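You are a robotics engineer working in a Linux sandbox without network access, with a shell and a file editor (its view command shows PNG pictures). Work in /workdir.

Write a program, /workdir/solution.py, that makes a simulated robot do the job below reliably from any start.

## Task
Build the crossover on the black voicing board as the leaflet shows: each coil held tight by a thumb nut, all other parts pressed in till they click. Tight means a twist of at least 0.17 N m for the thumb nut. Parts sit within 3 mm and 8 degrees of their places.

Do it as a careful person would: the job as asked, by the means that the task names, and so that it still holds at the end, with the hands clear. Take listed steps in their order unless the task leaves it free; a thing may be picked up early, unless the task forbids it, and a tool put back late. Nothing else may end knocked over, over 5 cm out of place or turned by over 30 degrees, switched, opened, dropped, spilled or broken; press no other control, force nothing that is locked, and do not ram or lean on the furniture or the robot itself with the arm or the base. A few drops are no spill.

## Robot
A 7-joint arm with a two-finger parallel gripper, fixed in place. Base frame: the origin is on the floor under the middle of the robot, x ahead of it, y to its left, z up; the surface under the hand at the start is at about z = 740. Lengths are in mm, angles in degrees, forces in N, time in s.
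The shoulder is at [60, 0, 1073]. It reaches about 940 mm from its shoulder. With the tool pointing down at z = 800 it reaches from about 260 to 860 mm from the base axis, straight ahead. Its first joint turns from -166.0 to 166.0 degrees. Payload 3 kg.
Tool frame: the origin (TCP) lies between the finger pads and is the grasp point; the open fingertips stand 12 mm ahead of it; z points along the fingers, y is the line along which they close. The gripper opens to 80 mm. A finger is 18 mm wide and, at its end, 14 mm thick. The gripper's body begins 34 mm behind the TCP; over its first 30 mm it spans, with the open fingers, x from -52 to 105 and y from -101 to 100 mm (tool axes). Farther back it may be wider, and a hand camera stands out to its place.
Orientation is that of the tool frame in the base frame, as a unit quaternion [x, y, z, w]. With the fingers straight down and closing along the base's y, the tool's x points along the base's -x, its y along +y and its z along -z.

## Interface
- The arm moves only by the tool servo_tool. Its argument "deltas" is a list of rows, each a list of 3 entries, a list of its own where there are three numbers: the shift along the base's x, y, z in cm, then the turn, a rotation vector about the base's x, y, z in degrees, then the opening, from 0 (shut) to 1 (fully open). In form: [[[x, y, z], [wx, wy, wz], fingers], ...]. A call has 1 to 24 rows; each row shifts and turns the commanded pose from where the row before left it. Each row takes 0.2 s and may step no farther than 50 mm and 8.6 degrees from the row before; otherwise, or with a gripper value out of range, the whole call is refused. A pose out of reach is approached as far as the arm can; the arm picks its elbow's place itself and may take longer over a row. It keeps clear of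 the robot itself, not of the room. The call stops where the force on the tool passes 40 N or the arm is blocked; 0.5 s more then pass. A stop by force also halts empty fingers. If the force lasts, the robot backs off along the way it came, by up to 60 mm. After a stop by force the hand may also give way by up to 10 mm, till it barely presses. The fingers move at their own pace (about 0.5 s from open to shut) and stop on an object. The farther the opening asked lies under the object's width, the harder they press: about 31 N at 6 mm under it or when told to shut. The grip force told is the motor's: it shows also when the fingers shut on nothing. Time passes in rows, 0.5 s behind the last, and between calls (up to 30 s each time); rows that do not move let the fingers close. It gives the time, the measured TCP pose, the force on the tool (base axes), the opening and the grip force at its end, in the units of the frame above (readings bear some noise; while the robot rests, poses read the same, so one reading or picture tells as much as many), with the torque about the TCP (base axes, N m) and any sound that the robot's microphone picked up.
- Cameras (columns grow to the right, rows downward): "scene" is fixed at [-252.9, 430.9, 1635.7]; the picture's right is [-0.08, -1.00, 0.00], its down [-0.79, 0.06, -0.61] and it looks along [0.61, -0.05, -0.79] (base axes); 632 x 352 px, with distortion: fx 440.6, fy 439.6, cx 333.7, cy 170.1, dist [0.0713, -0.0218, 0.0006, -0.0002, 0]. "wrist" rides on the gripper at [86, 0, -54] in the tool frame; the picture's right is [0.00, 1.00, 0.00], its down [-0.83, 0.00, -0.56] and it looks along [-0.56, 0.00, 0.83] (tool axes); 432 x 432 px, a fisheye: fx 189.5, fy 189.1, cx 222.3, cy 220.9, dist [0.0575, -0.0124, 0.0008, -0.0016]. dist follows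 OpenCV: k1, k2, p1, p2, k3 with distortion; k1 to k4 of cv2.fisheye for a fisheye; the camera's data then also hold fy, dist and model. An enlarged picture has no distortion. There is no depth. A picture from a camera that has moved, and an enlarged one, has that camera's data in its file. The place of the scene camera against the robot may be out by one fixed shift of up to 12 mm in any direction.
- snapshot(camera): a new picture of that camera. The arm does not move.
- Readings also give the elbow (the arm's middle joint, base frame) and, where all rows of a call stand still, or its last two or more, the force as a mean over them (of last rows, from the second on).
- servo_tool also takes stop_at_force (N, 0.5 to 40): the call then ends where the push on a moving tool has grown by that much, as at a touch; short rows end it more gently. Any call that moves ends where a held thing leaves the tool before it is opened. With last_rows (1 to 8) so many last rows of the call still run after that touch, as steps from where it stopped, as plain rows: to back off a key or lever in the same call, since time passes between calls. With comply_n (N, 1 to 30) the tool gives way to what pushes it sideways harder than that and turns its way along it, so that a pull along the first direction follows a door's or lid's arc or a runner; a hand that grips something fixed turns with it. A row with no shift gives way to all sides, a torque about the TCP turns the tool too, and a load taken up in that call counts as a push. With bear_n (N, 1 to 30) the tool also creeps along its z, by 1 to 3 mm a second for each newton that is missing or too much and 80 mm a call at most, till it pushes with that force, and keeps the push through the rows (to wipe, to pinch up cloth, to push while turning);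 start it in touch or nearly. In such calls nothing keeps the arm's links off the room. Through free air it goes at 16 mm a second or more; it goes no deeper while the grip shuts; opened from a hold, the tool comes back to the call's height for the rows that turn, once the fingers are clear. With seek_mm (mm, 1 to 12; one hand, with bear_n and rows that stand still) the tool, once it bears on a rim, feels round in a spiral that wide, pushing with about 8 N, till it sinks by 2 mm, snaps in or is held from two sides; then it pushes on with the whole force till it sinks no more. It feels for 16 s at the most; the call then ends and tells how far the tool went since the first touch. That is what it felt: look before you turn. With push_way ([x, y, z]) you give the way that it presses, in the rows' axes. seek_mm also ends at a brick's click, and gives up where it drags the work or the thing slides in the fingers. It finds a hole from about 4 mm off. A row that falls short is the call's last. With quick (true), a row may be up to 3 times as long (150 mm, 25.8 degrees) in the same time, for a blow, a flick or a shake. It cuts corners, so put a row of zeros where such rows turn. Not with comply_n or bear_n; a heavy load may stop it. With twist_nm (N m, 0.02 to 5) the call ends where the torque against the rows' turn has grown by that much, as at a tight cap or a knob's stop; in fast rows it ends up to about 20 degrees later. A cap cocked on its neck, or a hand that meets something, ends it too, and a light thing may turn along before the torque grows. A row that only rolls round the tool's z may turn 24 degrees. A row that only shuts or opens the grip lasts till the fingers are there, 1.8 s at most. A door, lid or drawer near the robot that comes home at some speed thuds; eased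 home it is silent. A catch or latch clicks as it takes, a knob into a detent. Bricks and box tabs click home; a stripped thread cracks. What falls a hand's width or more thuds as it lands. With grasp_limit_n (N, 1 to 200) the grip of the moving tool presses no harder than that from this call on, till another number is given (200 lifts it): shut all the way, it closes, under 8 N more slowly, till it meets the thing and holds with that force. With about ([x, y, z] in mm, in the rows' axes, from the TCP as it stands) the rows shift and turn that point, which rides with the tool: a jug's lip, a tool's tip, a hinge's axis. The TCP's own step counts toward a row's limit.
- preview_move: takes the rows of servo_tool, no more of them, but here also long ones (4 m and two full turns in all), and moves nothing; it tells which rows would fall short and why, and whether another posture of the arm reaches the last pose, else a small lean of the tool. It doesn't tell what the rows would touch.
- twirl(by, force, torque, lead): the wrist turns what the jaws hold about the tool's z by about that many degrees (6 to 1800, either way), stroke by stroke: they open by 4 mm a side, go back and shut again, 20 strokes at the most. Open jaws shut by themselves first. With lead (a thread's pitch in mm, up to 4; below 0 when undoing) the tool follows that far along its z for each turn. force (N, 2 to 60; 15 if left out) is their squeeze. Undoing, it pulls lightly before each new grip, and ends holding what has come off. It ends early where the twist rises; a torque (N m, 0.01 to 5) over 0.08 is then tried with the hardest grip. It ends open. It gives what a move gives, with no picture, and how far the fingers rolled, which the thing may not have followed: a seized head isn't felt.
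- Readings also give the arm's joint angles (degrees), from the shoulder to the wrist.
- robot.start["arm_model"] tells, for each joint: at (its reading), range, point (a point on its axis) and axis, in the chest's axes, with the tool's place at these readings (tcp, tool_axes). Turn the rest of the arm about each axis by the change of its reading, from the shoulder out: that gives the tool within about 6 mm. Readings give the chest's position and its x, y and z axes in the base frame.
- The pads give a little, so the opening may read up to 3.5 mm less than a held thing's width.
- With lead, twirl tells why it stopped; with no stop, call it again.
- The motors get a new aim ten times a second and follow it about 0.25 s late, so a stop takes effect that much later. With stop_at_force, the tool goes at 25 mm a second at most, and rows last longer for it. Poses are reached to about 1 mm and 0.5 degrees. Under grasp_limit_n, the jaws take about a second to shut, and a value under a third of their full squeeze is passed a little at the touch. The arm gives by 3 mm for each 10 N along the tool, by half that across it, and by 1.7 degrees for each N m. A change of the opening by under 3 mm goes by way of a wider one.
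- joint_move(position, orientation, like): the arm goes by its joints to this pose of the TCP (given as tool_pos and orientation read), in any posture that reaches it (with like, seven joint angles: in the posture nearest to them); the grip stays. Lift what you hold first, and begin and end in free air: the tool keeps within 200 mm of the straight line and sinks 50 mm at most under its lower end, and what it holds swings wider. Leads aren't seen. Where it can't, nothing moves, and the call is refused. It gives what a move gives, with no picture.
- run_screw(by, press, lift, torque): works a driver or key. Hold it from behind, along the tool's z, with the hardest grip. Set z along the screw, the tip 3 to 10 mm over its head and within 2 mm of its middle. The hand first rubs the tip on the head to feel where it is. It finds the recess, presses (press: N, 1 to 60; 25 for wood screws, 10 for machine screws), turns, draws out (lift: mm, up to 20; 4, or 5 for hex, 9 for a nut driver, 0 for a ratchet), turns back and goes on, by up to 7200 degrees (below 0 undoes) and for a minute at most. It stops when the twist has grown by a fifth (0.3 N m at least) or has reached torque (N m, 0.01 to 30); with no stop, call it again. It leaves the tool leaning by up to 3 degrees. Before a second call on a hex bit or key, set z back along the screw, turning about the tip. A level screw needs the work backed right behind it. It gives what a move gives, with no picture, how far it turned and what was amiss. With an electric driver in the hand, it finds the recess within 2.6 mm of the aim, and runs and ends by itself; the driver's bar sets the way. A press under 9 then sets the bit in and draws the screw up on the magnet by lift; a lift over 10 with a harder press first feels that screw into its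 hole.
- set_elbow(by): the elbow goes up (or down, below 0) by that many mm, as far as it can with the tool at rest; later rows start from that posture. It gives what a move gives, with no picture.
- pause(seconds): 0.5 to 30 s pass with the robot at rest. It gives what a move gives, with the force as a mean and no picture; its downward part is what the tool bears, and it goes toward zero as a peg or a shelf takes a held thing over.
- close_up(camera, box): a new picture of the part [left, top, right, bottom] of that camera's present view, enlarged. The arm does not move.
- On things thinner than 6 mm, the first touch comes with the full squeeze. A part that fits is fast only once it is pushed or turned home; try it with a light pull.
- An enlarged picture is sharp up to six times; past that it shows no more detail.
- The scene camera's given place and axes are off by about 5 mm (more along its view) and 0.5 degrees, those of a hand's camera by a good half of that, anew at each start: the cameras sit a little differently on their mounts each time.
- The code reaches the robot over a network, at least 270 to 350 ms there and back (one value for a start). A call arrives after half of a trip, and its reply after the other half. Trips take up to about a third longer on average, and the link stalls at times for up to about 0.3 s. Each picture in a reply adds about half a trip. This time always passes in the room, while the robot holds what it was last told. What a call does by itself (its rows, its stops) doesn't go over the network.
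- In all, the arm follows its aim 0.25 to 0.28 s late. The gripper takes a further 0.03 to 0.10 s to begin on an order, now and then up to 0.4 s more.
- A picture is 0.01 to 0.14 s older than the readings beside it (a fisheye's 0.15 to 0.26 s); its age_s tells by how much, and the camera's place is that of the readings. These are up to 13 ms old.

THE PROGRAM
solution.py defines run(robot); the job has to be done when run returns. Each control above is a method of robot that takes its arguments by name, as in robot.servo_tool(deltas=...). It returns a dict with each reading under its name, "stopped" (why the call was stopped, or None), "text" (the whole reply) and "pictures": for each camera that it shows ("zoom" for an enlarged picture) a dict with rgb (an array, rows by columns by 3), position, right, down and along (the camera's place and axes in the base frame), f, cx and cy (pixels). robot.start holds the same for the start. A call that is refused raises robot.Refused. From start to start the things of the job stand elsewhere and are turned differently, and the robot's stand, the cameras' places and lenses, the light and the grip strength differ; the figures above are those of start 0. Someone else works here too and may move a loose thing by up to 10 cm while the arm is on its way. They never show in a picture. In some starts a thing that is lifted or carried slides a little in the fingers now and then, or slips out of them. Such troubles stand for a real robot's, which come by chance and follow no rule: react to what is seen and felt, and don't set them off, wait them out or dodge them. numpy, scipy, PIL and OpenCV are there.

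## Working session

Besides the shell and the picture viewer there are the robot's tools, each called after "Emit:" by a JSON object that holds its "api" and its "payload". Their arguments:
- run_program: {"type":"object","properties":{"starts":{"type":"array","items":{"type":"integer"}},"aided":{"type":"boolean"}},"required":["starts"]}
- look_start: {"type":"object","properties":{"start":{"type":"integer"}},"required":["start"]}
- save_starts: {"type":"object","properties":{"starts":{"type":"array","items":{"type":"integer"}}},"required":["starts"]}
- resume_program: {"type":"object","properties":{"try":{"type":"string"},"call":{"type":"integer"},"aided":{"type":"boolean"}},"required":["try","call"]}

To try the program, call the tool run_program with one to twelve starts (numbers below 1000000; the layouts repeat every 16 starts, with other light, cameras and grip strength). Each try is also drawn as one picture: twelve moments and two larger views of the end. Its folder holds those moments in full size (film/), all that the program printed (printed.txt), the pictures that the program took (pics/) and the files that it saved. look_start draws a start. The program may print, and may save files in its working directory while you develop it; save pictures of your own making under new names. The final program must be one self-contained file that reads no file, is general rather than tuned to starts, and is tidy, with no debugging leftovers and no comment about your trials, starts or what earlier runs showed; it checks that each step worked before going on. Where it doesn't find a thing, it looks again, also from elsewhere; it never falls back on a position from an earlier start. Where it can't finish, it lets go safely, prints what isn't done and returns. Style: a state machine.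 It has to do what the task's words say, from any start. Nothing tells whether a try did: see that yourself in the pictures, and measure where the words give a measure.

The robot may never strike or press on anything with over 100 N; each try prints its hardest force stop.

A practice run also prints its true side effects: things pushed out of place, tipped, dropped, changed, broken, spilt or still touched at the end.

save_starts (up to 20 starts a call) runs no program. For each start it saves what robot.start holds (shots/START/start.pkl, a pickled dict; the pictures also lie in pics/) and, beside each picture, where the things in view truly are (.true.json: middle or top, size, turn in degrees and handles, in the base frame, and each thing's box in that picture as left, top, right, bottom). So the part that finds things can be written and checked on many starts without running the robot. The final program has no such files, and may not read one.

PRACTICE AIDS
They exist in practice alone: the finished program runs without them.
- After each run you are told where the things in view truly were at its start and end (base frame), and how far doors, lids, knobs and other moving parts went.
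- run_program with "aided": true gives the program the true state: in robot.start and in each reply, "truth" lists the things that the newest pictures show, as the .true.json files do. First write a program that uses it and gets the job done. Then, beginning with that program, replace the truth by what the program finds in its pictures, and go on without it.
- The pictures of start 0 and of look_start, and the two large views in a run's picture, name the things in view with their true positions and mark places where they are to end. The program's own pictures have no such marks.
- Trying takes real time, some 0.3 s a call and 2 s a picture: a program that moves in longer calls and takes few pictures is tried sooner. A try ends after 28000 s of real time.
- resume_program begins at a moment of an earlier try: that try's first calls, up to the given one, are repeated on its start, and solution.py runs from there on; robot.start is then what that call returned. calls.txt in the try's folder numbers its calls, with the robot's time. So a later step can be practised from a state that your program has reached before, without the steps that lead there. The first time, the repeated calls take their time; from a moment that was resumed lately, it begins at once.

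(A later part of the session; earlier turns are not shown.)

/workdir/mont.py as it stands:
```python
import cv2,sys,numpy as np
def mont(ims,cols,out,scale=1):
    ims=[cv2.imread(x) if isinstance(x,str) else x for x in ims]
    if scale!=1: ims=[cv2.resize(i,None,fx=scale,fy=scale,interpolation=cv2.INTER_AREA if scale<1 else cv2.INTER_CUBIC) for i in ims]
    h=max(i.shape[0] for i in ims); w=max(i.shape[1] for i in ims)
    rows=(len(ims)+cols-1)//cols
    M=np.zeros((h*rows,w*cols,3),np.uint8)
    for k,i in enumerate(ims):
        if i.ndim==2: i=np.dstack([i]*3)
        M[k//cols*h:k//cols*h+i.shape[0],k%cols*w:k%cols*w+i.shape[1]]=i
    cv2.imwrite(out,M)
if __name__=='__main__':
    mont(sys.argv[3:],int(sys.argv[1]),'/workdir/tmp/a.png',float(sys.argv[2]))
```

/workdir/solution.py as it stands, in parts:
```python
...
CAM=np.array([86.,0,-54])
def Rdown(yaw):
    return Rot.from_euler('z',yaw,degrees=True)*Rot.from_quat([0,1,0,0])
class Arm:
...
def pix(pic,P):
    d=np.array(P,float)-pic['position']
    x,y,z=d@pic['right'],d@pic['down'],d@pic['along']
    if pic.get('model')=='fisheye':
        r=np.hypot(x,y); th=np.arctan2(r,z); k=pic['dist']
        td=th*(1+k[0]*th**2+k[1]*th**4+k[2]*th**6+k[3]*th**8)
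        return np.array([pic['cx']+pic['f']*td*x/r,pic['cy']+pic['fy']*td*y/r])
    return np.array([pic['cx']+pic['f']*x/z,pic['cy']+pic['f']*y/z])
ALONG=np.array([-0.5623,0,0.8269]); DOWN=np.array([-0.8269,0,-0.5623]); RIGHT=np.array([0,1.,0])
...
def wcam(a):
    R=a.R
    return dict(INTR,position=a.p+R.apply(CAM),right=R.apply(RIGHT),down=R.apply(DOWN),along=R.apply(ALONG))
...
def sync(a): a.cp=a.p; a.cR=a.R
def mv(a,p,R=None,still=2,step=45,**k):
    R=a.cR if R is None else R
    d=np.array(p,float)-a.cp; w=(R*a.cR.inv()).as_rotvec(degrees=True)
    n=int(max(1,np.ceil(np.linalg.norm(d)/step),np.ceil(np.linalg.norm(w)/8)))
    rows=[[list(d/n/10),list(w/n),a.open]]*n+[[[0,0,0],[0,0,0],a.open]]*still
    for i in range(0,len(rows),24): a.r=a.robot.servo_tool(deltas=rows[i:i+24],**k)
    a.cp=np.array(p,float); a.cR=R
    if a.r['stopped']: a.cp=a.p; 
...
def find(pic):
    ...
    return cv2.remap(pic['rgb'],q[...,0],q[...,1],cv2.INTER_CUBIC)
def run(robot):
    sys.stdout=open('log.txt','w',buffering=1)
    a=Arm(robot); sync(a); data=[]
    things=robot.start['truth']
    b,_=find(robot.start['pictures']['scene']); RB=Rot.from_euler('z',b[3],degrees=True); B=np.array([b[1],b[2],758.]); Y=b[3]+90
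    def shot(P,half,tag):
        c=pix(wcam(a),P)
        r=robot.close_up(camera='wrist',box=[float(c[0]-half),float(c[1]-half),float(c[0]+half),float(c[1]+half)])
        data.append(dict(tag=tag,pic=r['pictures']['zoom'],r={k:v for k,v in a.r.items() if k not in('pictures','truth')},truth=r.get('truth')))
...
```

View /workdir/tmp/a.png

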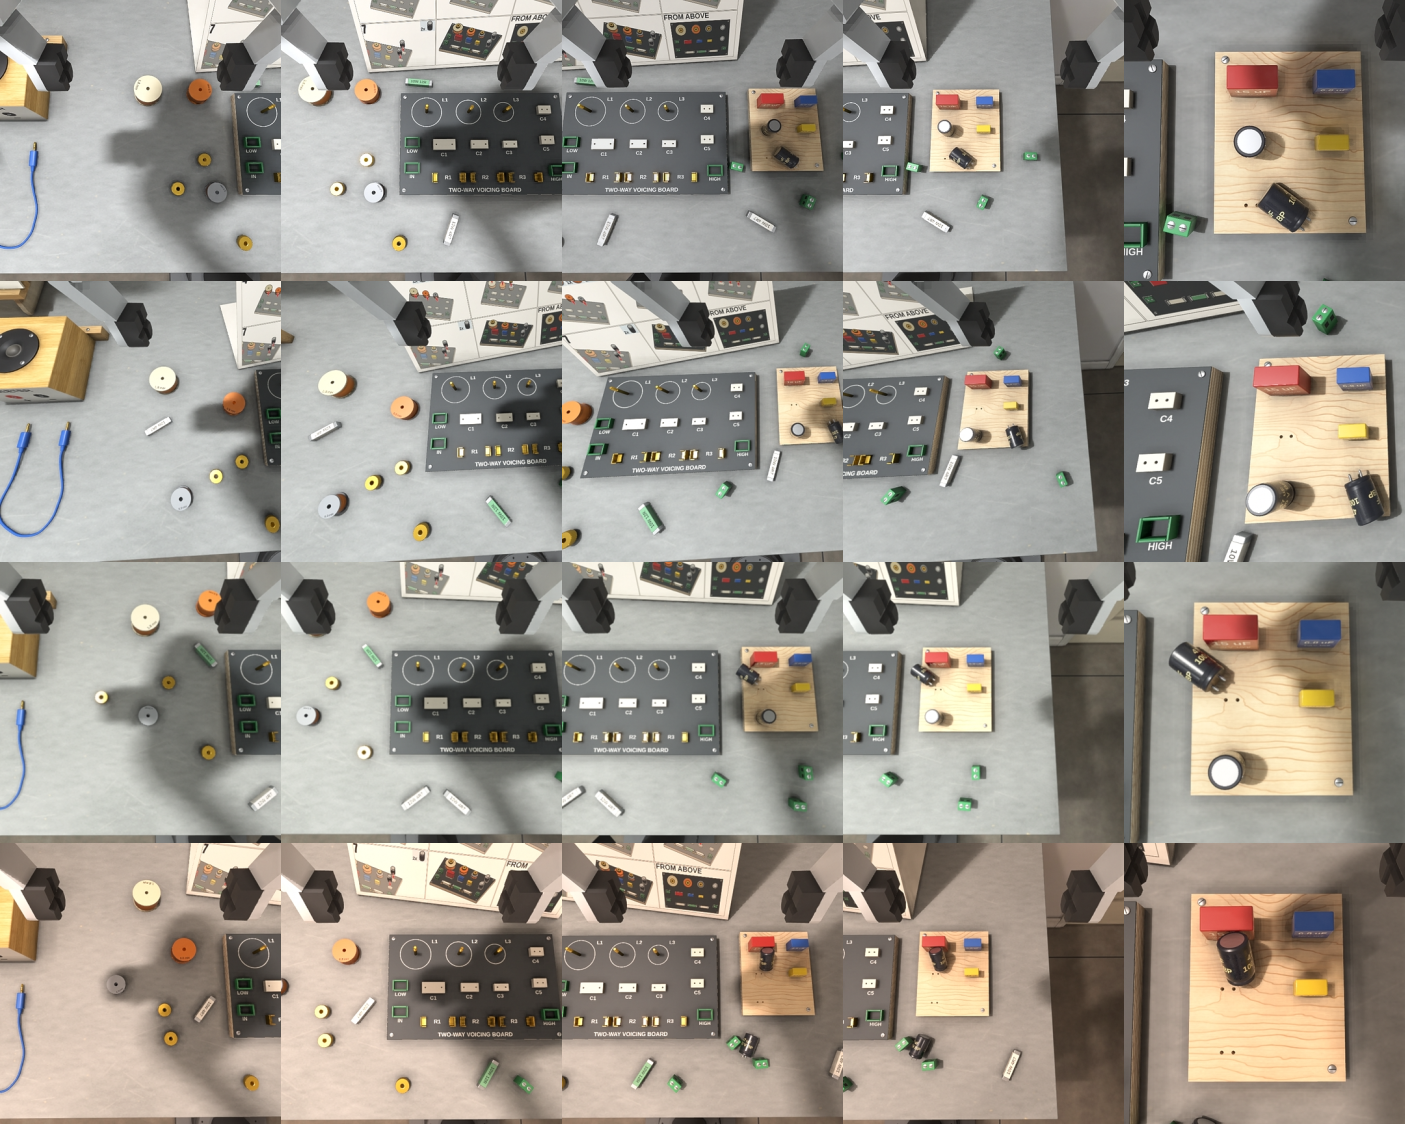

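```bash
cd /workdir; python3 - <<'E'
s=open('solution.py').read()
s=s[:s.index('def run(robot)')]
s+='''
def reach(p,R):
    z=R.apply([0,0,1.]); d=np.array(p)-207*z-[60,0,1073]; e=d-(d@z)*z
    return np.linalg.norm(d-88*e/np.linalg.norm(e))
def run(robot):
    sys.stdout=open('log.txt','w',buffering=1)
    a=Arm(robot); sync(a); data=[]
    things=robot.start['truth']
    b,_=find(robot.start['pictures']['scene']); RB=Rot.from_euler('z',b[3],degrees=True); B=np.array([b[1],b[2],758.]); Y=b[3]+90
    print(robot.start['arm_model']['point'][0],robot.start['chest position'])
    def shot(P,half,tag):
        c=pix(wcam(a),P)
        r=robot.close_up(camera='wrist',box=[float(c[0]-half),float(c[1]-half),float(c[0]+half),float(c[1]+half)])
        data.append(dict(tag=tag,pic=r['pictures']['zoom'],r={k:v for k,v in a.r.items() if k not in('pictures','truth')},truth=r.get('truth')))
        return r['truth']
    def go(p,R):
        mv(a,p,R)
        if np.linalg.norm(a.p-p)>5: print('short',p,a.p,a.r['text'][-300:]); sync(a)
    def look(P,yaw,tilt,dist):
        for t in np.arange(tilt,-30,-5):
            R=Rdown(yaw)*Rot.from_euler('y',t,degrees=True); p=np.array(P,float)-R.apply(ALONG)*dist-R.apply(CAM)
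            if reach(p,R)<695: break
        go(p,R)
    def view(P,h,off):
        az=np.degrees(np.arctan2(P[1],P[0]-60)); R=Rdown(az); e=np.array([np.cos(np.radians(az)),np.sin(np.radians(az)),0])
        for o in range(off,60,2):
            p=P-e*h*np.tan(np.radians(o))+[0,0,h]-R.apply(CAM)
            if reach(p,R)<695: break
        for k in range(100):
            if np.hypot(p[0]-60,p[1])>300: break
            p=p+e*3
        go(p,R)
    for yaw,tilt,dist in ((-80,10,300),(0,25,300),(0,-5,300),(90,0,300),(170,-5,330)):
        look(B,Y+yaw,tilt,dist)
        for u in (-70,70): shot(B+RB.apply([u,0,0]),65,'cal')
    look(B,Y+80,0,380)
    rounds={}
    for u in (-330,0,330):
        view(B+RB.apply([u,40,-18]),400,14)
        for v in (-90,130):
            for t in shot(B+RB.apply([u,v,-18]),75,'survey'):
                if 'round' in t['name']: rounds[tuple(t['centre'])]=t
    P=B+RB.apply([270,20,0]); view(P,260,12)
    for t in shot(P,70,'tray'):
        if 'round' in t['name']: rounds[tuple(t['centre'])]=t
    P=B+RB.apply([330,-60,0]); look(P,Y,0,200)
    for t in shot(P,100,'tray2'):
        if 'round' in t['name']: rounds[tuple(t['centre'])]=t
    print(b,[(t['centre'],t['yaw'],t['tilt']) for t in rounds.values()])
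    rng=np.random.default_rng(int(b[1]))
    for t in [t for t in things if 'round' not in t['name']]+list(rounds.values())[-2:]:
        P=np.array(t['centre']); az=np.degrees(np.arctan2(P[1],P[0]-60))
        yaw=az+rng.uniform(-70,70)*(np.hypot(P[0]-60,P[1])<760)
        look(P+rng.normal(0,2,3),yaw,0,190); shot(P,50,t)
    pickle.dump(dict(board=b,data=data,things=things,rounds=rounds,start=robot.start),open('data.pkl','wb'))
    print(robot.preview_move(deltas=[[[0,0,10],[0,0,0],1],[[90,0,0],[0,0,0],1]]))
    print(robot.preview_move(deltas=[[[0,0,10],[0,0,0],1],[[0,0,0],[0,0,-170],1],[[0,0,0],[0,0,-100],1]])['text'])
    print(robot.preview_move(deltas=[[[0,0,10],[0,0,0],1]])['text'])
'''
open('solution.py','w').write(s); open('collect.py','w').write(s)
E
```

```text
(no output)
```

Emit:
{"api": "run_program", "payload": {"starts": [20,21,22,23,24,25,26,27,28,29,30,31], "aided": true}}

```text
start 20: the program ran to its end; ended at 103 s after 64 calls; force stops 0; side effects: none; picture: runs/012_start20/film.png
truly, at the start (base frame, mm): cream coil middle [545.0, 447.0, 753.0], turned 102.0 degrees; orange coil middle [659.0, 322.0, 751.0], turned 97.0 degrees; grey coil middle [585.0, 349.0, 749.0], turned -80.0 degrees; white resistor middle [410.0, 456.0, 746.0], turned -125.0 degrees; green resistor middle [333.0, 17.0, 746.0], turned -52.0 degrees; white resistor middle [362.0, 100.0, 746.0], turned -100.0 degrees; terminal block middle [438.0, -155.0, 752.0], turned 62.0 degrees; terminal block middle [683.0, -107.0, 752.0], turned -145.0 degrees; terminal block middle [408.0, -232.0, 752.0], turned -13.0 degrees; thumb nut middle [450.0, 291.0, 747.0], turned 106.0 degrees; thumb nut middle [491.0, 374.0, 747.0], turned 1.0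 degrees; thumb nut middle [329.0, 200.0, 747.0], turned 67.0 degrees; red capacitor middle [600.0, -128.0, 767.0], turned -90.0 degrees; blue capacitor middle [600.0, -198.0, 764.0], turned -90.0 degrees; yellow capacitor middle [547.0, -196.0, 762.0], turned -90.0 degrees; round capacitor middle [487.0, -203.0, 767.0], turned 86.0 degrees
truly, at the end (base frame, mm): cream coil middle [545.0, 447.0, 753.0], turned 102.0 degrees; orange coil middle [659.0, 322.0, 751.0], turned 97.0 degrees; grey coil middle [585.0, 349.0, 749.0], turned -80.0 degrees; white resistor middle [410.0, 456.0, 746.0], turned -125.0 degrees; green resistor middle [333.0, 17.0, 746.0], turned -52.0 degrees; white resistor middle [362.0, 100.0, 746.0], turned -100.0 degrees; terminal block middle [438.0, -155.0, 752.0], turned 62.0 degrees; terminal block middle [683.0, -107.0, 752.0], turned -145.0 degrees; terminal block middle [408.0, -232.0, 752.0], turned -13.0 degrees; thumb nut middle [450.0, 291.0, 747.0], turned 106.0 degrees; thumb nut middle [491.0, 374.0, 747.0], turned 1.0 degrees; thumb nut middle [329.0, 200.0, 747.0], turned 67.0 degrees; red capacitor middle [600.0, -128.0, 767.0], turned -90.0 degrees; blue capacitor middle [600.0, -198.0, 764.0], turned -90.0 degrees; yellow capacitor middle [547.0, -196.0, 762.0], turned -90.0 degrees; round capacitor middle [487.0, -203.0, 767.0], turned 86.0 degrees

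start 21: the program ran to its end; ended at 106 s after 65 calls; force stops 0; side effects: none; picture: runs/012_start21/film.png
truly, at the start (base frame, mm): cream coil middle [733.0, 493.0, 753.0], turned 167.0 degrees; orange coil middle [706.0, 347.0, 751.0], turned -74.0 degrees; grey coil middle [588.0, 465.0, 749.0], turned 10.0 degrees; white resistor middle [517.0, 551.0, 746.0], turned 23.0 degrees; green resistor middle [376.0, 266.0, 746.0], turned -85.0 degrees; white resistor middle [423.0, 93.0, 746.0], turned 88.0 degrees; terminal block middle [381.0, 117.0, 752.0], turned -29.0 degrees; terminal block middle [453.0, -69.0, 752.0], turned -96.0 degrees; terminal block middle [547.0, -260.0, 752.0], turned -171.0 degrees; thumb nut middle [623.0, 330.0, 747.0], turned -165.0 degrees; thumb nut middle [493.0, 360.0, 747.0], turned -96.0 degrees; thumb nut middle [398.0, 348.0, 747.0], turned 174.0 degrees; red capacitor middle [650.0, -128.0, 767.0], turned -90.0 degrees; blue capacitor middle [650.0, -198.0, 764.0], turned -90.0 degrees; yellow capacitor middle [597.0, -196.0, 762.0], turned -90.0 degrees; round capacitor middle [582.0, -157.0, 768.0], turned 139.0 degrees
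truly, at the end (base frame, mm): grey coil middle [588.0, 465.0, 749.0], turned 10.0 degrees; white resistor middle [517.0, 551.0, 746.0], turned 23.0 degrees; green resistor middle [376.0, 266.0, 746.0], turned -85.0 degrees; white resistor middle [423.0, 93.0, 746.0], turned 88.0 degrees; terminal block middle [381.0, 117.0, 752.0], turned -29.0 degrees; terminal block middle [453.0, -69.0, 752.0], turned -96.0 degrees; terminal block middle [547.0, -260.0, 752.0], turned -171.0 degrees; thumb nut middle [623.0, 330.0, 747.0], turned -165.0 degrees; thumb nut middle [493.0, 360.0, 747.0], turned -96.0 degrees; thumb nut middle [398.0, 348.0, 747.0], turned 174.0 degrees; red capacitor middle [650.0, -128.0, 767.0], turned -90.0 degrees; blue capacitor middle [650.0, -198.0, 764.0], turned -90.0 degrees; yellow capacitor middle [597.0, -196.0, 762.0], turned -90.0 degrees; round capacitor middle [582.0, -157.0, 768.0], turned 139.0 degrees; round capacitor middle [542.0, -126.0, 770.0], turned -90.0 degrees; leaflet middle [867.0, 47.0, 873.0], turned -87.0 degrees

start 22: the program ran to its end; ended at 102 s after 64 calls; force stops 0; side effects: none; picture: runs/012_start22/film.png
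truly, at the start (base frame, mm): cream coil middle [87.0, 835.0, 753.0], turned -37.0 degrees; orange coil middle [184.0, 688.0, 751.0], turned -46.0 degrees; grey coil middle [97.0, 625.0, 749.0], turned 45.0 degrees; white resistor middle [15.0, 623.0, 746.0], turned 146.0 degrees; green resistor middle [0.0, 481.0, 746.0], turned -141.0 degrees; white resistor middle [188.0, 302.0, 746.0], turned -97.0 degrees; terminal block middle [250.0, 223.0, 752.0], turned 40.0 degrees; terminal block middle [419.0, 515.0, 752.0], turned -88.0 degrees; terminal block middle [488.0, 436.0, 752.0], turned -135.0 degrees; thumb nut middle [76.0, 481.0, 747.0], turned -46.0 degrees; thumb nut middle [41.0, 559.0, 747.0], turned 85.0 degrees; thumb nut middle [-77.0, 589.0, 747.0], turned 71.0 degrees; red capacitor middle [515.0, 334.0, 767.0], turned -44.0 degrees; blue capacitor middle [564.0, 284.0, 764.0], turned -45.0 degrees; yellow capacitor middle [525.0, 248.0, 762.0], turned -45.0 degrees; round capacitor middle [500.0, 304.0, 774.0], turned -54.0 degrees
truly, at the end (base frame, mm): cream coil middle [87.0, 835.0, 753.0], turned -37.0 degrees; orange coil middle [184.0, 688.0, 751.0], turned -46.0 degrees; grey coil middle [97.0, 625.0, 749.0], turned 45.0 degrees; white resistor middle [15.0, 623.0, 746.0], turned 146.0 degrees; green resistor middle [0.0, 481.0, 746.0], turned -141.0 degrees; white resistor middle [188.0, 302.0, 746.0], turned -97.0 degrees; terminal block middle [250.0, 223.0, 752.0], turned 40.0 degrees; terminal block middle [419.0, 515.0, 752.0], turned -88.0 degrees; terminal block middle [488.0, 436.0, 752.0], turned -135.0 degrees; thumb nut middle [76.0, 481.0, 747.0], turned -46.0 degrees; thumb nut middle [41.0, 559.0, 747.0], turned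 85.0 degrees; thumb nut middle [-77.0, 589.0, 747.0], turned 71.0 degrees; red capacitor middle [515.0, 334.0, 767.0], turned -44.0 degrees; blue capacitor middle [564.0, 284.0, 764.0], turned -45.0 degrees; yellow capacitor middle [525.0, 248.0, 762.0], turned -45.0 degrees; round capacitor middle [500.0, 304.0, 774.0], turned -54.0 degrees

start 23: the program ran to its end; ended at 107 s after 64 calls; force stops 0; side effects: none; picture: runs/012_start23/film.png
truly, at the start (base frame, mm): cream coil middle [791.0, 430.0, 753.0], turned -84.0 degrees; orange coil middle [610.0, 341.0, 751.0], turned 96.0 degrees; grey coil middle [659.0, 423.0, 749.0], turned 111.0 degrees; white resistor middle [695.0, 283.0, 746.0], turned 129.0 degrees; green resistor middle [406.0, 255.0, 746.0], turned 98.0 degrees; white resistor middle [403.0, -24.0, 746.0], turned 133.0 degrees; terminal block middle [418.0, -96.0, 752.0], turned 41.0 degrees; terminal block middle [428.0, -229.0, 752.0], turned 14.0 degrees; terminal block middle [453.0, -356.0, 752.0], turned -114.0 degrees; thumb nut middle [553.0, 309.0, 747.0], turned -29.0 degrees; thumb nut middle [489.0, 340.0, 747.0], turned 177.0 degrees; thumb nut middle [535.0, 369.0, 747.0], turned -99.0 degrees; red capacitor middle [650.0, -178.0, 767.0], turned -90.0 degrees; blue capacitor middle [650.0, -248.0, 764.0], turned -90.0 degrees; yellow capacitor middle [597.0, -246.0, 762.0], turned -90.0 degrees; round capacitor middle [597.0, -176.0, 770.0], turned -90.0 degrees
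truly, at the end (base frame, mm): cream coil middle [791.0, 430.0, 753.0], turned -84.0 degrees; orange coil middle [610.0, 341.0, 751.0], turned 96.0 degrees; grey coil middle [659.0, 423.0, 749.0], turned 111.0 degrees; white resistor middle [695.0, 283.0, 746.0], turned 129.0 degrees; green resistor middle [406.0, 255.0, 746.0], turned 98.0 degrees; white resistor middle [403.0, -24.0, 746.0], turned 133.0 degrees; terminal block middle [418.0, -96.0, 752.0], turned 41.0 degrees; terminal block middle [428.0, -229.0, 752.0], turned 14.0 degrees; terminal block middle [453.0, -356.0, 752.0], turned -114.0 degrees; thumb nut middle [553.0, 309.0, 747.0], turned -29.0 degrees; thumb nut middle [489.0, 340.0, 747.0], turned 177.0 degrees; thumb nut middle [535.0, 369.0, 747.0], turned -99.0 degrees; red capacitor middle [650.0, -178.0, 767.0], turned -90.0 degrees; blue capacitor middle [650.0, -248.0, 764.0], turned -90.0 degrees; yellow capacitor middle [597.0, -246.0, 762.0], turned -90.0 degrees; round capacitor middle [597.0, -176.0, 770.0], turned -90.0 degrees

start 24: the program ran to its end; ended at 97 s after 64 calls; force stops 0; side effects: none; picture: runs/012_start24/film.png
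truly, at the start (base frame, mm): cream coil middle [272.0, 829.0, 753.0], turned 75.0 degrees; orange coil middle [255.0, 705.0, 751.0], turned 55.0 degrees; grey coil middle [150.0, 653.0, 749.0], turned 66.0 degrees; white resistor middle [116.0, 582.0, 746.0], turned -103.0 degrees; green resistor middle [150.0, 450.0, 746.0], turned -29.0 degrees; white resistor middle [346.0, 296.0, 746.0], turned 19.0 degrees; terminal block middle [525.0, 88.0, 752.0], turned 42.0 degrees; terminal block middle [395.0, 210.0, 752.0], turned 158.0 degrees; terminal block middle [476.0, 250.0, 752.0], turned 169.0 degrees; thumb nut middle [264.0, 431.0, 747.0], turned -13.0 degrees; thumb nut middle [172.0, 498.0, 747.0], turned -69.0 degrees; thumb nut middle [91.0, 628.0, 747.0], turned 45.0 degrees; red capacitor middle [621.0, 369.0, 767.0], turned -45.0 degrees; blue capacitor middle [670.0, 320.0, 764.0], turned -45.0 degrees; yellow capacitor middle [631.0, 284.0, 762.0], turned -45.0 degrees; round capacitor middle [582.0, 333.0, 770.0], turned -45.0 degrees
truly, at the end (base frame, mm): cream coil middle [272.0, 829.0, 753.0], turned 75.0 degrees; orange coil middle [255.0, 705.0, 751.0], turned 55.0 degrees; grey coil middle [150.0, 653.0, 749.0], turned 66.0 degrees; white resistor middle [116.0, 582.0, 746.0], turned -103.0 degrees; green resistor middle [150.0, 450.0, 746.0], turned -29.0 degrees; white resistor middle [346.0, 296.0, 746.0], turned 19.0 degrees; terminal block middle [525.0, 88.0, 752.0], turned 42.0 degrees; terminal block middle [395.0, 210.0, 752.0], turned 158.0 degrees; terminal block middle [476.0, 250.0, 752.0], turned 169.0 degrees; thumb nut middle [264.0, 431.0, 747.0], turned -13.0 degrees; thumb nut middle [172.0, 498.0, 747.0],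 turned -69.0 degrees; thumb nut middle [91.0, 628.0, 747.0], turned 45.0 degrees; red capacitor middle [621.0, 369.0, 767.0], turned -45.0 degrees; blue capacitor middle [670.0, 320.0, 764.0], turned -45.0 degrees; yellow capacitor middle [631.0, 284.0, 762.0], turned -45.0 degrees; round capacitor middle [582.0, 333.0, 770.0], turned -45.0 degrees

start 25: the program ran to its end; ended at 96 s after 64 calls; force stops 0; side effects: none; picture: runs/012_start25/film.png
truly, at the start (base frame, mm): cream coil middle [146.0, 783.0, 753.0], turned 170.0 degrees; orange coil middle [107.0, 700.0, 751.0], turned 78.0 degrees; grey coil middle [26.0, 752.0, 749.0], turned -38.0 degrees; white resistor middle [67.0, 597.0, 746.0], turned 38.0 degrees; green resistor middle [116.0, 378.0, 746.0], turned -42.0 degrees; white resistor middle [239.0, 289.0, 746.0], turned -5.0 degrees; terminal block middle [550.0, 399.0, 752.0], turned -176.0 degrees; terminal block middle [317.0, 215.0, 752.0], turned 1.0 degrees; terminal block middle [358.0, 102.0, 752.0], turned -178.0 degrees; thumb nut middle [226.0, 674.0, 747.0], turned -121.0 degrees; thumb nut middle [81.0, 510.0, 747.0], turned -24.0 degrees; thumb nut middle [41.0, 668.0, 747.0], turned 67.0 degrees; red capacitor middle [515.0, 334.0, 767.0], turned -45.0 degrees; blue capacitor middle [564.0, 284.0, 764.0], turned -45.0 degrees; yellow capacitor middle [525.0, 248.0, 762.0], turned -45.0 degrees; round capacitor middle [476.0, 298.0, 770.0], turned -45.0 degrees
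truly, at the end (base frame, mm): cream coil middle [146.0, 783.0, 753.0], turned 170.0 degrees; orange coil middle [107.0, 700.0, 751.0], turned 78.0 degrees; grey coil middle [26.0, 752.0, 749.0], turned -38.0 degrees; white resistor middle [67.0, 597.0, 746.0], turned 38.0 degrees; green resistor middle [116.0, 378.0, 746.0], turned -42.0 degrees; white resistor middle [239.0, 289.0, 746.0], turned -5.0 degrees; terminal block middle [550.0, 399.0, 752.0], turned -176.0 degrees; terminal block middle [317.0, 215.0, 752.0], turned 1.0 degrees; terminal block middle [358.0, 102.0, 752.0], turned -178.0 degrees; thumb nut middle [226.0, 674.0, 747.0], turned -121.0 degrees; thumb nut middle [81.0, 510.0, 747.0], turned -24.0 degrees; thumb nut middle [41.0, 668.0, 747.0], turned 67.0 degrees; red capacitor middle [515.0, 334.0, 767.0], turned -45.0 degrees; blue capacitor middle [564.0, 284.0, 764.0], turned -45.0 degrees; yellow capacitor middle [525.0, 248.0, 762.0], turned -45.0 degrees; round capacitor middle [476.0, 298.0, 770.0], turned -45.0 degrees

start 26: the program ran to its end; ended at 100 s after 64 calls; force stops 0; side effects: none; picture: runs/012_start26/film.png
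truly, at the start (base frame, mm): cream coil middle [700.0, -130.0, 753.0], turned -143.0 degrees; orange coil middle [560.0, -138.0, 751.0], turned -51.0 degrees; grey coil middle [635.0, -170.0, 749.0], turned 62.0 degrees; white resistor middle [278.0, -122.0, 746.0], turned -148.0 degrees; green resistor middle [149.0, -243.0, 746.0], turned -100.0 degrees; white resistor middle [48.0, -468.0, 746.0], turned 86.0 degrees; terminal block middle [227.0, -222.0, 752.0], turned 29.0 degrees; terminal block middle [230.0, -699.0, 752.0], turned 71.0 degrees; terminal block middle [266.0, -518.0, 752.0], turned -100.0 degrees; thumb nut middle [451.0, -145.0, 747.0], turned 164.0 degrees; thumb nut middle [387.0, -51.0, 747.0], turned 3.0 degrees; thumb nut middle [485.0, -56.0, 747.0], turned -41.0 degrees; red capacitor middle [228.0, -550.0, 767.0], turned -135.0 degrees; blue capacitor middle [178.0, -600.0, 764.0], turned -135.0 degrees; yellow capacitor middle [142.0, -561.0, 762.0], turned -135.0 degrees; round capacitor middle [192.0, -511.0, 770.0], turned -135.0 degrees
truly, at the end (base frame, mm): cream coil middle [700.0, -130.0, 753.0], turned -143.0 degrees; orange coil middle [560.0, -138.0, 751.0], turned -51.0 degrees; grey coil middle [635.0, -170.0, 749.0], turned 62.0 degrees; white resistor middle [278.0, -122.0, 746.0], turned -148.0 degrees; green resistor middle [149.0, -243.0, 746.0], turned -100.0 degrees; white resistor middle [48.0, -468.0, 746.0], turned 86.0 degrees; terminal block middle [227.0, -222.0, 752.0], turned 29.0 degrees; terminal block middle [230.0, -699.0, 752.0], turned 71.0 degrees; terminal block middle [266.0, -518.0, 752.0], turned -100.0 degrees; thumb nut middle [451.0, -145.0, 747.0], turned 164.0 degrees; thumb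 nut middle [387.0, -51.0, 747.0], turned 3.0 degrees; thumb nut middle [485.0, -56.0, 747.0], turned -41.0 degrees; red capacitor middle [228.0, -550.0, 767.0], turned -135.0 degrees; blue capacitor middle [178.0, -600.0, 764.0], turned -135.0 degrees; yellow capacitor middle [142.0, -561.0, 762.0], turned -135.0 degrees; round capacitor middle [192.0, -511.0, 770.0], turned -135.0 degrees

start 27: the program ran to its end; ended at 92 s after 64 calls; force stops 0; side effects: none; picture: runs/012_start27/film.png
truly, at the start (base frame, mm): cream coil middle [170.0, 795.0, 753.0], turned 123.0 degrees; orange coil middle [286.0, 797.0, 751.0], turned 27.0 degrees; grey coil middle [34.0, 688.0, 749.0], turned -162.0 degrees; white resistor middle [210.0, 507.0, 746.0], turned -22.0 degrees; green resistor middle [317.0, 435.0, 746.0], turned 143.0 degrees; white resistor middle [383.0, 336.0, 746.0], turned -111.0 degrees; terminal block middle [664.0, 513.0, 752.0], turned 139.0 degrees; terminal block middle [573.0, 564.0, 752.0], turned 152.0 degrees; terminal block middle [372.0, 394.0, 752.0], turned 86.0 degrees; thumb nut middle [177.0, 686.0, 747.0], turned 59.0 degrees; thumb nut middle [146.0, 725.0, 747.0], turned -64.0 degrees; thumb nut middle [152.0, 541.0, 747.0], turned -98.0 degrees; red capacitor middle [621.0, 440.0, 767.0], turned -45.0 degrees; blue capacitor middle [670.0, 390.0, 764.0], turned -45.0 degrees; yellow capacitor middle [632.0, 354.0, 762.0], turned -46.0 degrees; round capacitor middle [602.0, 357.0, 767.0], turned -136.0 degrees
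truly, at the end (base frame, mm): cream coil middle [170.0, 795.0, 753.0], turned 123.0 degrees; orange coil middle [286.0, 797.0, 751.0], turned 27.0 degrees; grey coil middle [34.0, 688.0, 749.0], turned -162.0 degrees; white resistor middle [210.0, 507.0, 746.0], turned -22.0 degrees; green resistor middle [317.0, 435.0, 746.0], turned 143.0 degrees; white resistor middle [383.0, 336.0, 746.0], turned -111.0 degrees; terminal block middle [664.0, 513.0, 752.0], turned 139.0 degrees; terminal block middle [573.0, 564.0, 752.0], turned 152.0 degrees; terminal block middle [372.0, 394.0, 752.0], turned 86.0 degrees; thumb nut middle [177.0, 686.0, 747.0], turned 59.0 degrees; thumb nut middle [146.0, 725.0, 747.0], turned -64.0 degrees; thumb nut middle [152.0, 541.0, 747.0], turned -98.0 degrees; red capacitor middle [621.0, 440.0, 767.0], turned -45.0 degrees; blue capacitor middle [670.0, 390.0, 764.0], turned -45.0 degrees; yellow capacitor middle [632.0, 354.0, 762.0], turned -46.0 degrees; round capacitor middle [602.0, 357.0, 767.0], turned -136.0 degrees

start 28: the program ran to its end; ended at 101 s after 64 calls; force stops 0; side effects: none; picture: runs/012_start28/film.png
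truly, at the start (base frame, mm): cream coil middle [175.0, 807.0, 753.0], turned 116.0 degrees; orange coil middle [303.0, 703.0, 751.0], turned -115.0 degrees; grey coil middle [84.0, 688.0, 749.0], turned -162.0 degrees; white resistor middle [386.0, 212.0, 746.0], turned 38.0 degrees; green resistor middle [250.0, 355.0, 746.0], turned 180.0 degrees; white resistor middle [69.0, 529.0, 746.0], turned 37.0 degrees; terminal block middle [228.0, 305.0, 752.0], turned -147.0 degrees; terminal block middle [542.0, 453.0, 752.0], turned 54.0 degrees; terminal block middle [268.0, 264.0, 752.0], turned -41.0 degrees; thumb nut middle [152.0, 662.0, 747.0], turned 103.0 degrees; thumb nut middle [130.0, 470.0, 747.0], turned -159.0 degrees; thumb nut middle [52.0, 583.0, 747.0], turned -5.0 degrees; red capacitor middle [550.0, 369.0, 767.0], turned -45.0 degrees; blue capacitor middle [600.0, 320.0, 764.0], turned -45.0 degrees; yellow capacitor middle [561.0, 283.0, 762.0], turned -46.0 degrees; round capacitor middle [519.0, 310.0, 768.0], turned -137.0 degrees
truly, at the end (base frame, mm): cream coil middle [175.0, 807.0, 753.0], turned 116.0 degrees; orange coil middle [303.0, 703.0, 751.0], turned -115.0 degrees; white resistor middle [386.0, 212.0, 746.0], turned 38.0 degrees; green resistor middle [250.0, 355.0, 746.0], turned 180.0 degrees; terminal block middle [228.0, 305.0, 752.0], turned -147.0 degrees; terminal block middle [542.0, 453.0, 752.0], turned 54.0 degrees; terminal block middle [268.0, 264.0, 752.0], turned -41.0 degrees; red capacitor middle [550.0, 369.0, 767.0], turned -45.0 degrees; blue capacitor middle [600.0, 320.0, 764.0], turned -45.0 degrees; yellow capacitor middle [561.0, 283.0, 762.0], turned -46.0 degrees; round capacitor middle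 [519.0, 310.0, 768.0], turned -137.0 degrees; round capacitor middle [472.0, 294.0, 770.0], turned -45.0 degrees; leaflet middle [476.0, 736.0, 873.0], turned -46.0 degrees

start 29: the program ran to its end; ended at 103 s after 64 calls; force stops 0; side effects: none; picture: runs/012_start29/film.png
truly, at the start (base frame, mm): cream coil middle [806.0, -263.0, 753.0], turned 68.0 degrees; orange coil middle [643.0, -469.0, 751.0], turned -135.0 degrees; grey coil middle [700.0, -155.0, 749.0], turned 35.0 degrees; white resistor middle [552.0, -110.0, 746.0], turned -125.0 degrees; green resistor middle [267.0, -327.0, 746.0], turned -3.0 degrees; white resistor middle [231.0, -440.0, 746.0], turned -74.0 degrees; terminal block middle [510.0, -605.0, 752.0], turned -117.0 degrees; terminal block middle [377.0, -722.0, 752.0], turned 5.0 degrees; terminal block middle [225.0, -804.0, 752.0], turned -92.0 degrees; thumb nut middle [671.0, -335.0, 747.0], turned -174.0 degrees; thumb nut middle [419.0, -230.0, 747.0], turned -11.0 degrees; thumb nut middle [498.0, -172.0, 747.0], turned -98.0 degrees; red capacitor middle [334.0, -656.0, 767.0], turned -135.0 degrees; blue capacitor middle [284.0, -706.0, 764.0], turned -135.0 degrees; yellow capacitor middle [248.0, -667.0, 762.0], turned -135.0 degrees; round capacitor middle [239.0, -595.0, 768.0], turned -23.0 degrees
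truly, at the end (base frame, mm): grey coil middle [700.0, -155.0, 749.0], turned 35.0 degrees; white resistor middle [552.0, -110.0, 746.0], turned -125.0 degrees; green resistor middle [267.0, -327.0, 746.0], turned -3.0 degrees; white resistor middle [231.0, -440.0, 746.0], turned -74.0 degrees; terminal block middle [510.0, -605.0, 752.0], turned -117.0 degrees; terminal block middle [377.0, -722.0, 752.0], turned 5.0 degrees; terminal block middle [225.0, -804.0, 752.0], turned -92.0 degrees; thumb nut middle [419.0, -230.0, 747.0], turned -11.0 degrees; thumb nut middle [498.0, -172.0, 747.0], turned -98.0 degrees; red capacitor middle [334.0, -656.0, 767.0], turned -135.0 degrees; blue capacitor middle [284.0, -706.0, 764.0], turned -135.0 degrees; yellow capacitor middle [248.0, -667.0, 762.0], turned -135.0 degrees; round capacitor middle [239.0, -595.0, 768.0], turned -23.0 degrees; round capacitor middle [272.0, -622.0, 768.0], turned 113.0 degrees; leaflet middle [696.0, -645.0, 873.0], turned -133.0 degrees

start 30: the program ran to its end; ended at 97 s after 64 calls; force stops 0; side effects: none; picture: runs/012_start30/film.png
truly, at the start (base frame, mm): cream coil middle [266.0, 775.0, 753.0], turned 173.0 degrees; orange coil middle [238.0, 648.0, 751.0], turned -8.0 degrees; grey coil middle [114.0, 682.0, 749.0], turned 55.0 degrees; white resistor middle [248.0, 274.0, 746.0], turned 57.0 degrees; green resistor middle [51.0, 426.0, 746.0], turned -26.0 degrees; white resistor middle [161.0, 332.0, 746.0], turned -64.0 degrees; terminal block middle [300.0, 241.0, 752.0], turned 73.0 degrees; terminal block middle [500.0, -15.0, 752.0], turned -31.0 degrees; terminal block middle [406.0, 199.0, 752.0], turned 108.0 degrees;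 thumb nut middle [167.0, 584.0, 747.0], turned 4.0 degrees; thumb nut middle [128.0, 402.0, 747.0], turned 154.0 degrees; thumb nut middle [65.0, 620.0, 747.0], turned 158.0 degrees; red capacitor middle [550.0, 298.0, 767.0], turned -45.0 degrees; blue capacitor middle [600.0, 249.0, 764.0], turned -45.0 degrees; yellow capacitor middle [561.0, 213.0, 762.0], turned -45.0 degrees; round capacitor middle [518.0, 176.0, 768.0], turned 72.0 degrees
truly, at the end (base frame, mm): cream coil middle [266.0, 775.0, 753.0], turned 173.0 degrees; orange coil middle [238.0, 648.0, 751.0], turned -8.0 degrees; grey coil middle [114.0, 682.0, 749.0], turned 55.0 degrees; white resistor middle [248.0, 274.0, 746.0], turned 57.0 degrees; green resistor middle [51.0, 426.0, 746.0], turned -26.0 degrees; white resistor middle [161.0, 332.0, 746.0], turned -64.0 degrees; terminal block middle [300.0, 241.0, 752.0], turned 73.0 degrees; terminal block middle [500.0, -15.0, 752.0], turned -31.0 degrees; terminal block middle [406.0, 199.0, 752.0], turned 108.0 degrees; thumb nut middle [167.0, 584.0, 747.0], turned 4.0 degrees; thumb nut middle [128.0, 402.0, 747.0], turned 154.0 degrees; thumb nut middle [65.0, 620.0, 747.0], turned 158.0 degrees; red capacitor middle [550.0, 298.0, 767.0], turned -45.0 degrees; blue capacitor middle [600.0, 249.0, 764.0], turned -45.0 degrees; yellow capacitor middle [561.0, 213.0, 762.0], turned -45.0 degrees; round capacitor middle [518.0, 176.0, 768.0], turned 72.0 degrees

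start 31: the program ran to its end; ended at 107 s after 64 calls; force stops 0; side effects: none; picture: runs/012_start31/film.png
truly, at the start (base frame, mm): cream coil middle [704.0, 474.0, 753.0], turned -111.0 degrees; orange coil middle [685.0, 356.0, 751.0], turned 25.0 degrees; grey coil middle [584.0, 467.0, 749.0], turned 168.0 degrees; white resistor middle [382.0, -32.0, 746.0], turned 84.0 degrees; green resistor middle [409.0, -148.0, 746.0], turned -153.0 degrees; white resistor middle [384.0, 152.0, 746.0], turned -151.0 degrees; terminal block middle [402.0, 86.0, 752.0], turned -104.0 degrees; terminal block middle [365.0, 247.0, 752.0], turned -110.0 degrees; terminal block middle [562.0, -211.0, 752.0], turned -142.0 degrees; thumb nut middle [474.0, 523.0, 747.0], turned -130.0 degrees; thumb nut middle [458.0, 391.0, 747.0], turned 12.0 degrees; thumb nut middle [335.0, 525.0, 747.0], turned -91.0 degrees; red capacitor middle [600.0, -78.0, 767.0], turned -90.0 degrees; blue capacitor middle [600.0, -148.0, 764.0], turned -90.0 degrees; yellow capacitor middle [547.0, -146.0, 762.0], turned -90.0 degrees; round capacitor middle [505.0, -195.0, 754.0], turned 0.0 degrees
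truly, at the end (base frame, mm): cream coil middle [704.0, 474.0, 753.0], turned -111.0 degrees; orange coil middle [685.0, 356.0, 751.0], turned 25.0 degrees; grey coil middle [584.0, 467.0, 749.0], turned 168.0 degrees; white resistor middle [382.0, -32.0, 746.0], turned 84.0 degrees; green resistor middle [409.0, -148.0, 746.0], turned -153.0 degrees; white resistor middle [384.0, 152.0, 746.0], turned -151.0 degrees; terminal block middle [402.0, 86.0, 752.0], turned -104.0 degrees; terminal block middle [365.0, 247.0, 752.0], turned -110.0 degrees; terminal block middle [562.0, -211.0, 752.0], turned -142.0 degrees; thumb nut middle [474.0, 523.0, 747.0], turned -130.0 degrees; thumb nut middle [458.0, 391.0, 747.0], turned 12.0 degrees; thumb nut middle [335.0, 525.0, 747.0], turned -91.0 degrees; red capacitor middle [600.0, -78.0, 767.0], turned -90.0 degrees; blue capacitor middle [600.0, -148.0, 764.0], turned -90.0 degrees; yellow capacitor middle [547.0, -146.0, 762.0], turned -90.0 degrees; round capacitor middle [505.0, -195.0, 754.0], turned 0.0 degrees
```

```bash
cd /workdir; for d in $(ls -d runs/* | tail -12); do grep -E '^(\[ |short)' $d/log.txt | cut -c1-200; done; head -1 $d/log.txt; tail -n +3 $d/log.txt | cut -c1-1200;  python3 -c "
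from dev import *
ims=[]
for f in sorted(glob.glob('runs/*/data.pkl'))[-12:]:
    D=pickle.load(open(f,'rb'))
    ims+=[d['pic']['rgb'][::-1,::-1,::-1] for d in D['data'] if d['tag'] in('tray',)]
mont(ims,4,'tmp/a.png',0.75)"
```

```text
[  0.66 534.   160.   -90.  ] [([487.0, -203.0, 767.0], 86.0, 90)]
short [309.88  16.42 850.94] [315.1  39.8 850.6] 
[  0.59 574.   136.   -90.  ] [([582.0, -157.0, 768.0], 139.0, 90)]
short [687.2  338.87 854.56] [685.3 340.8 859.2] , 0.02, 0.03]
short [581.07 445.23 850.4 ] [583.9 443.3 845.3] 0.01, -0.01, 0.02]
[  0.61 306.   440.   -45.  ] [([500.0, 304.0, 774.0], -54.0, 35)]
short [ 84.59 796.01 846.49] [ 79.1 796.5 845.9] 0.03, 0.01]
short [ 17.29 601.8  850.62] [ 21.6 600.  853.3] 0.03, 0.0, -0.01]
short [ 92.23 468.35 849.05] [ 89.9 472.8 849.9] 2, 0.01]
short [500.45 318.57 872.8 ] [501.6 313.4 871.6] 02, 0.04]
[  0.68 578.    52.   -90.  ] [([597.0, -176.0, 770.0], -90.0, 0)]
short [331.79 417.79 944.12] [326.9 419.4 942.9] 0.03, -0.03, 0.02]
short [460.47 429.53 952.07] [464.8 426.9 953.3] , -0.01, -0.01]
[  0.72 402.   488.   -45.  ] [([582.0, 333.0, 770.0], -45.0, 0)]
[  0.67 306.   444.   -45.  ] [([476.0, 298.0, 770.0], -45.0, 0)]
short [ 28.92 650.88 853.98] [ 24.7 652.  857.5] [-0.01, 0.01, 0.0]
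[   0.68  342.   -328.   -135.  ] [([192.0, -511.0, 770.0], -135.0, 0)]
short [270.33 -99.29 851.19] [ 299.5 -103.1  854.4] of reach, approached as far as the arm can: row 8 (row 8: joint 4 at its end (1 is at the shoulder); short by 32.0 mm and 1.0 degrees)
short [ 128.07 -237.52  850.2 ] [ 296.4 -106.4  854.3] ]
short [  52.66 -448.36  848.7 ] [ 281.  -133.6  851.6] ]
short [539.69 688.81 914.29] [499.4 617.2 931.8] , 1108.5]
[  0.57 390.   584.   -45.  ] [([602.0, 357.0, 767.0], -136.0, 90)]
[  0.6 330.  488.  -45. ] [([519.0, 310.0, 768.0], -137.0, 90)]
short [ 283.09 -658.17  964.  ] [ 287.2 -657.9  960. ] , 0.02, 0.0]
short [ 155.52 -596.21  869.38] [ 150.4 -593.8  872.7] .02, -0.01]
[   0.6  450.  -424.  -135. ] [([239.0, -595.0, 768.0], -23.0, 90)]
short [ 625.86 -458.97  853.26] [ 623.5 -465.6  852.5] 0.02]
short [ 683.94 -169.45  855.66] [ 687.9 -165.6  856.9] , 0.01]
short [ 342.75 -635.07  866.96] [ 343.4 -641.5  865.6]  -0.02]
short [ 259.83 -698.04  869.34] [ 257.9 -694.3  872.5] -0.03, 0.02]
[  0.66 330.   424.   -45.  ] [([518.0, 176.0, 768.0], 72.0, 90)]
[  0.63 538.   180.   -90.  ] [([505.0, -195.0, 754.0], 0.0, 95)]
[60.0, 0.0, 0.0] [0.1, -0.1, 1073.1]
{'stopped': None, 'text': 'would fall short: row 2 (row 2: the arm is stretched; short by 553.0 mm and 0.0 degrees; no clear posture reaches the last pose from here)', 'would fall short': 'row 2 (row 2: the arm is stretched; short by 553.0 mm and 0.0 degrees; no clear posture reaches the last pose from here)', 'truth': [{'name': 'cream coil', 'centre': [704.0, 474.0, 753.0], 'size': [56.0, 56.0, 26.0], 'yaw': -111.0, 'tilt': 0, 'foot_top_z': [740.0, 766.0]}, {'name': 'orange coil', 'centre': [685.0, 356.0, 751.0], 'size': [46.0, 46.0, 22.0], 'yaw': 25.0, 'tilt': 0, 'foot_top_z': [740.0, 762.0]}, {'name':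 'grey coil', 'centre': [584.0, 467.0, 749.0], 'size': [36.0, 36.0, 19.0], 'yaw': 168.0, 'tilt': 0, 'foot_top_z': [740.0, 759.0]}, {'name': 'white resistor', 'centre': [382.0, -32.0, 746.0], 'size': [56.0, 12.0, 12.0], 'yaw': 84.0, 'tilt': 0, 'foot_top_z': [740.0, 752.0]}, {'name': 'green resistor', 'centre': [409.0, -148.0, 746.0], 'size': [56.0, 12.0, 12.0], 'yaw': -153.0, 'tilt': 0, 'foot_top_z': [740.0, 752.0]}, {'name': 'white resistor', 'centre': [384.0, 152.0, 746.0], 'size': [56.0, 12.0, 12.0], 'yaw': -151.0, 'tilt': 0, 'foot_top_z': [740.0, 752.0]}, {'name': 'terminal block
would fall short: row 3 (row 3: joint 2, 7 at its end (1 is at the shoulder); short by 2.0 mm and 53.0 degrees; another posture of the arm reaches the last pose)
every row is in reach
```

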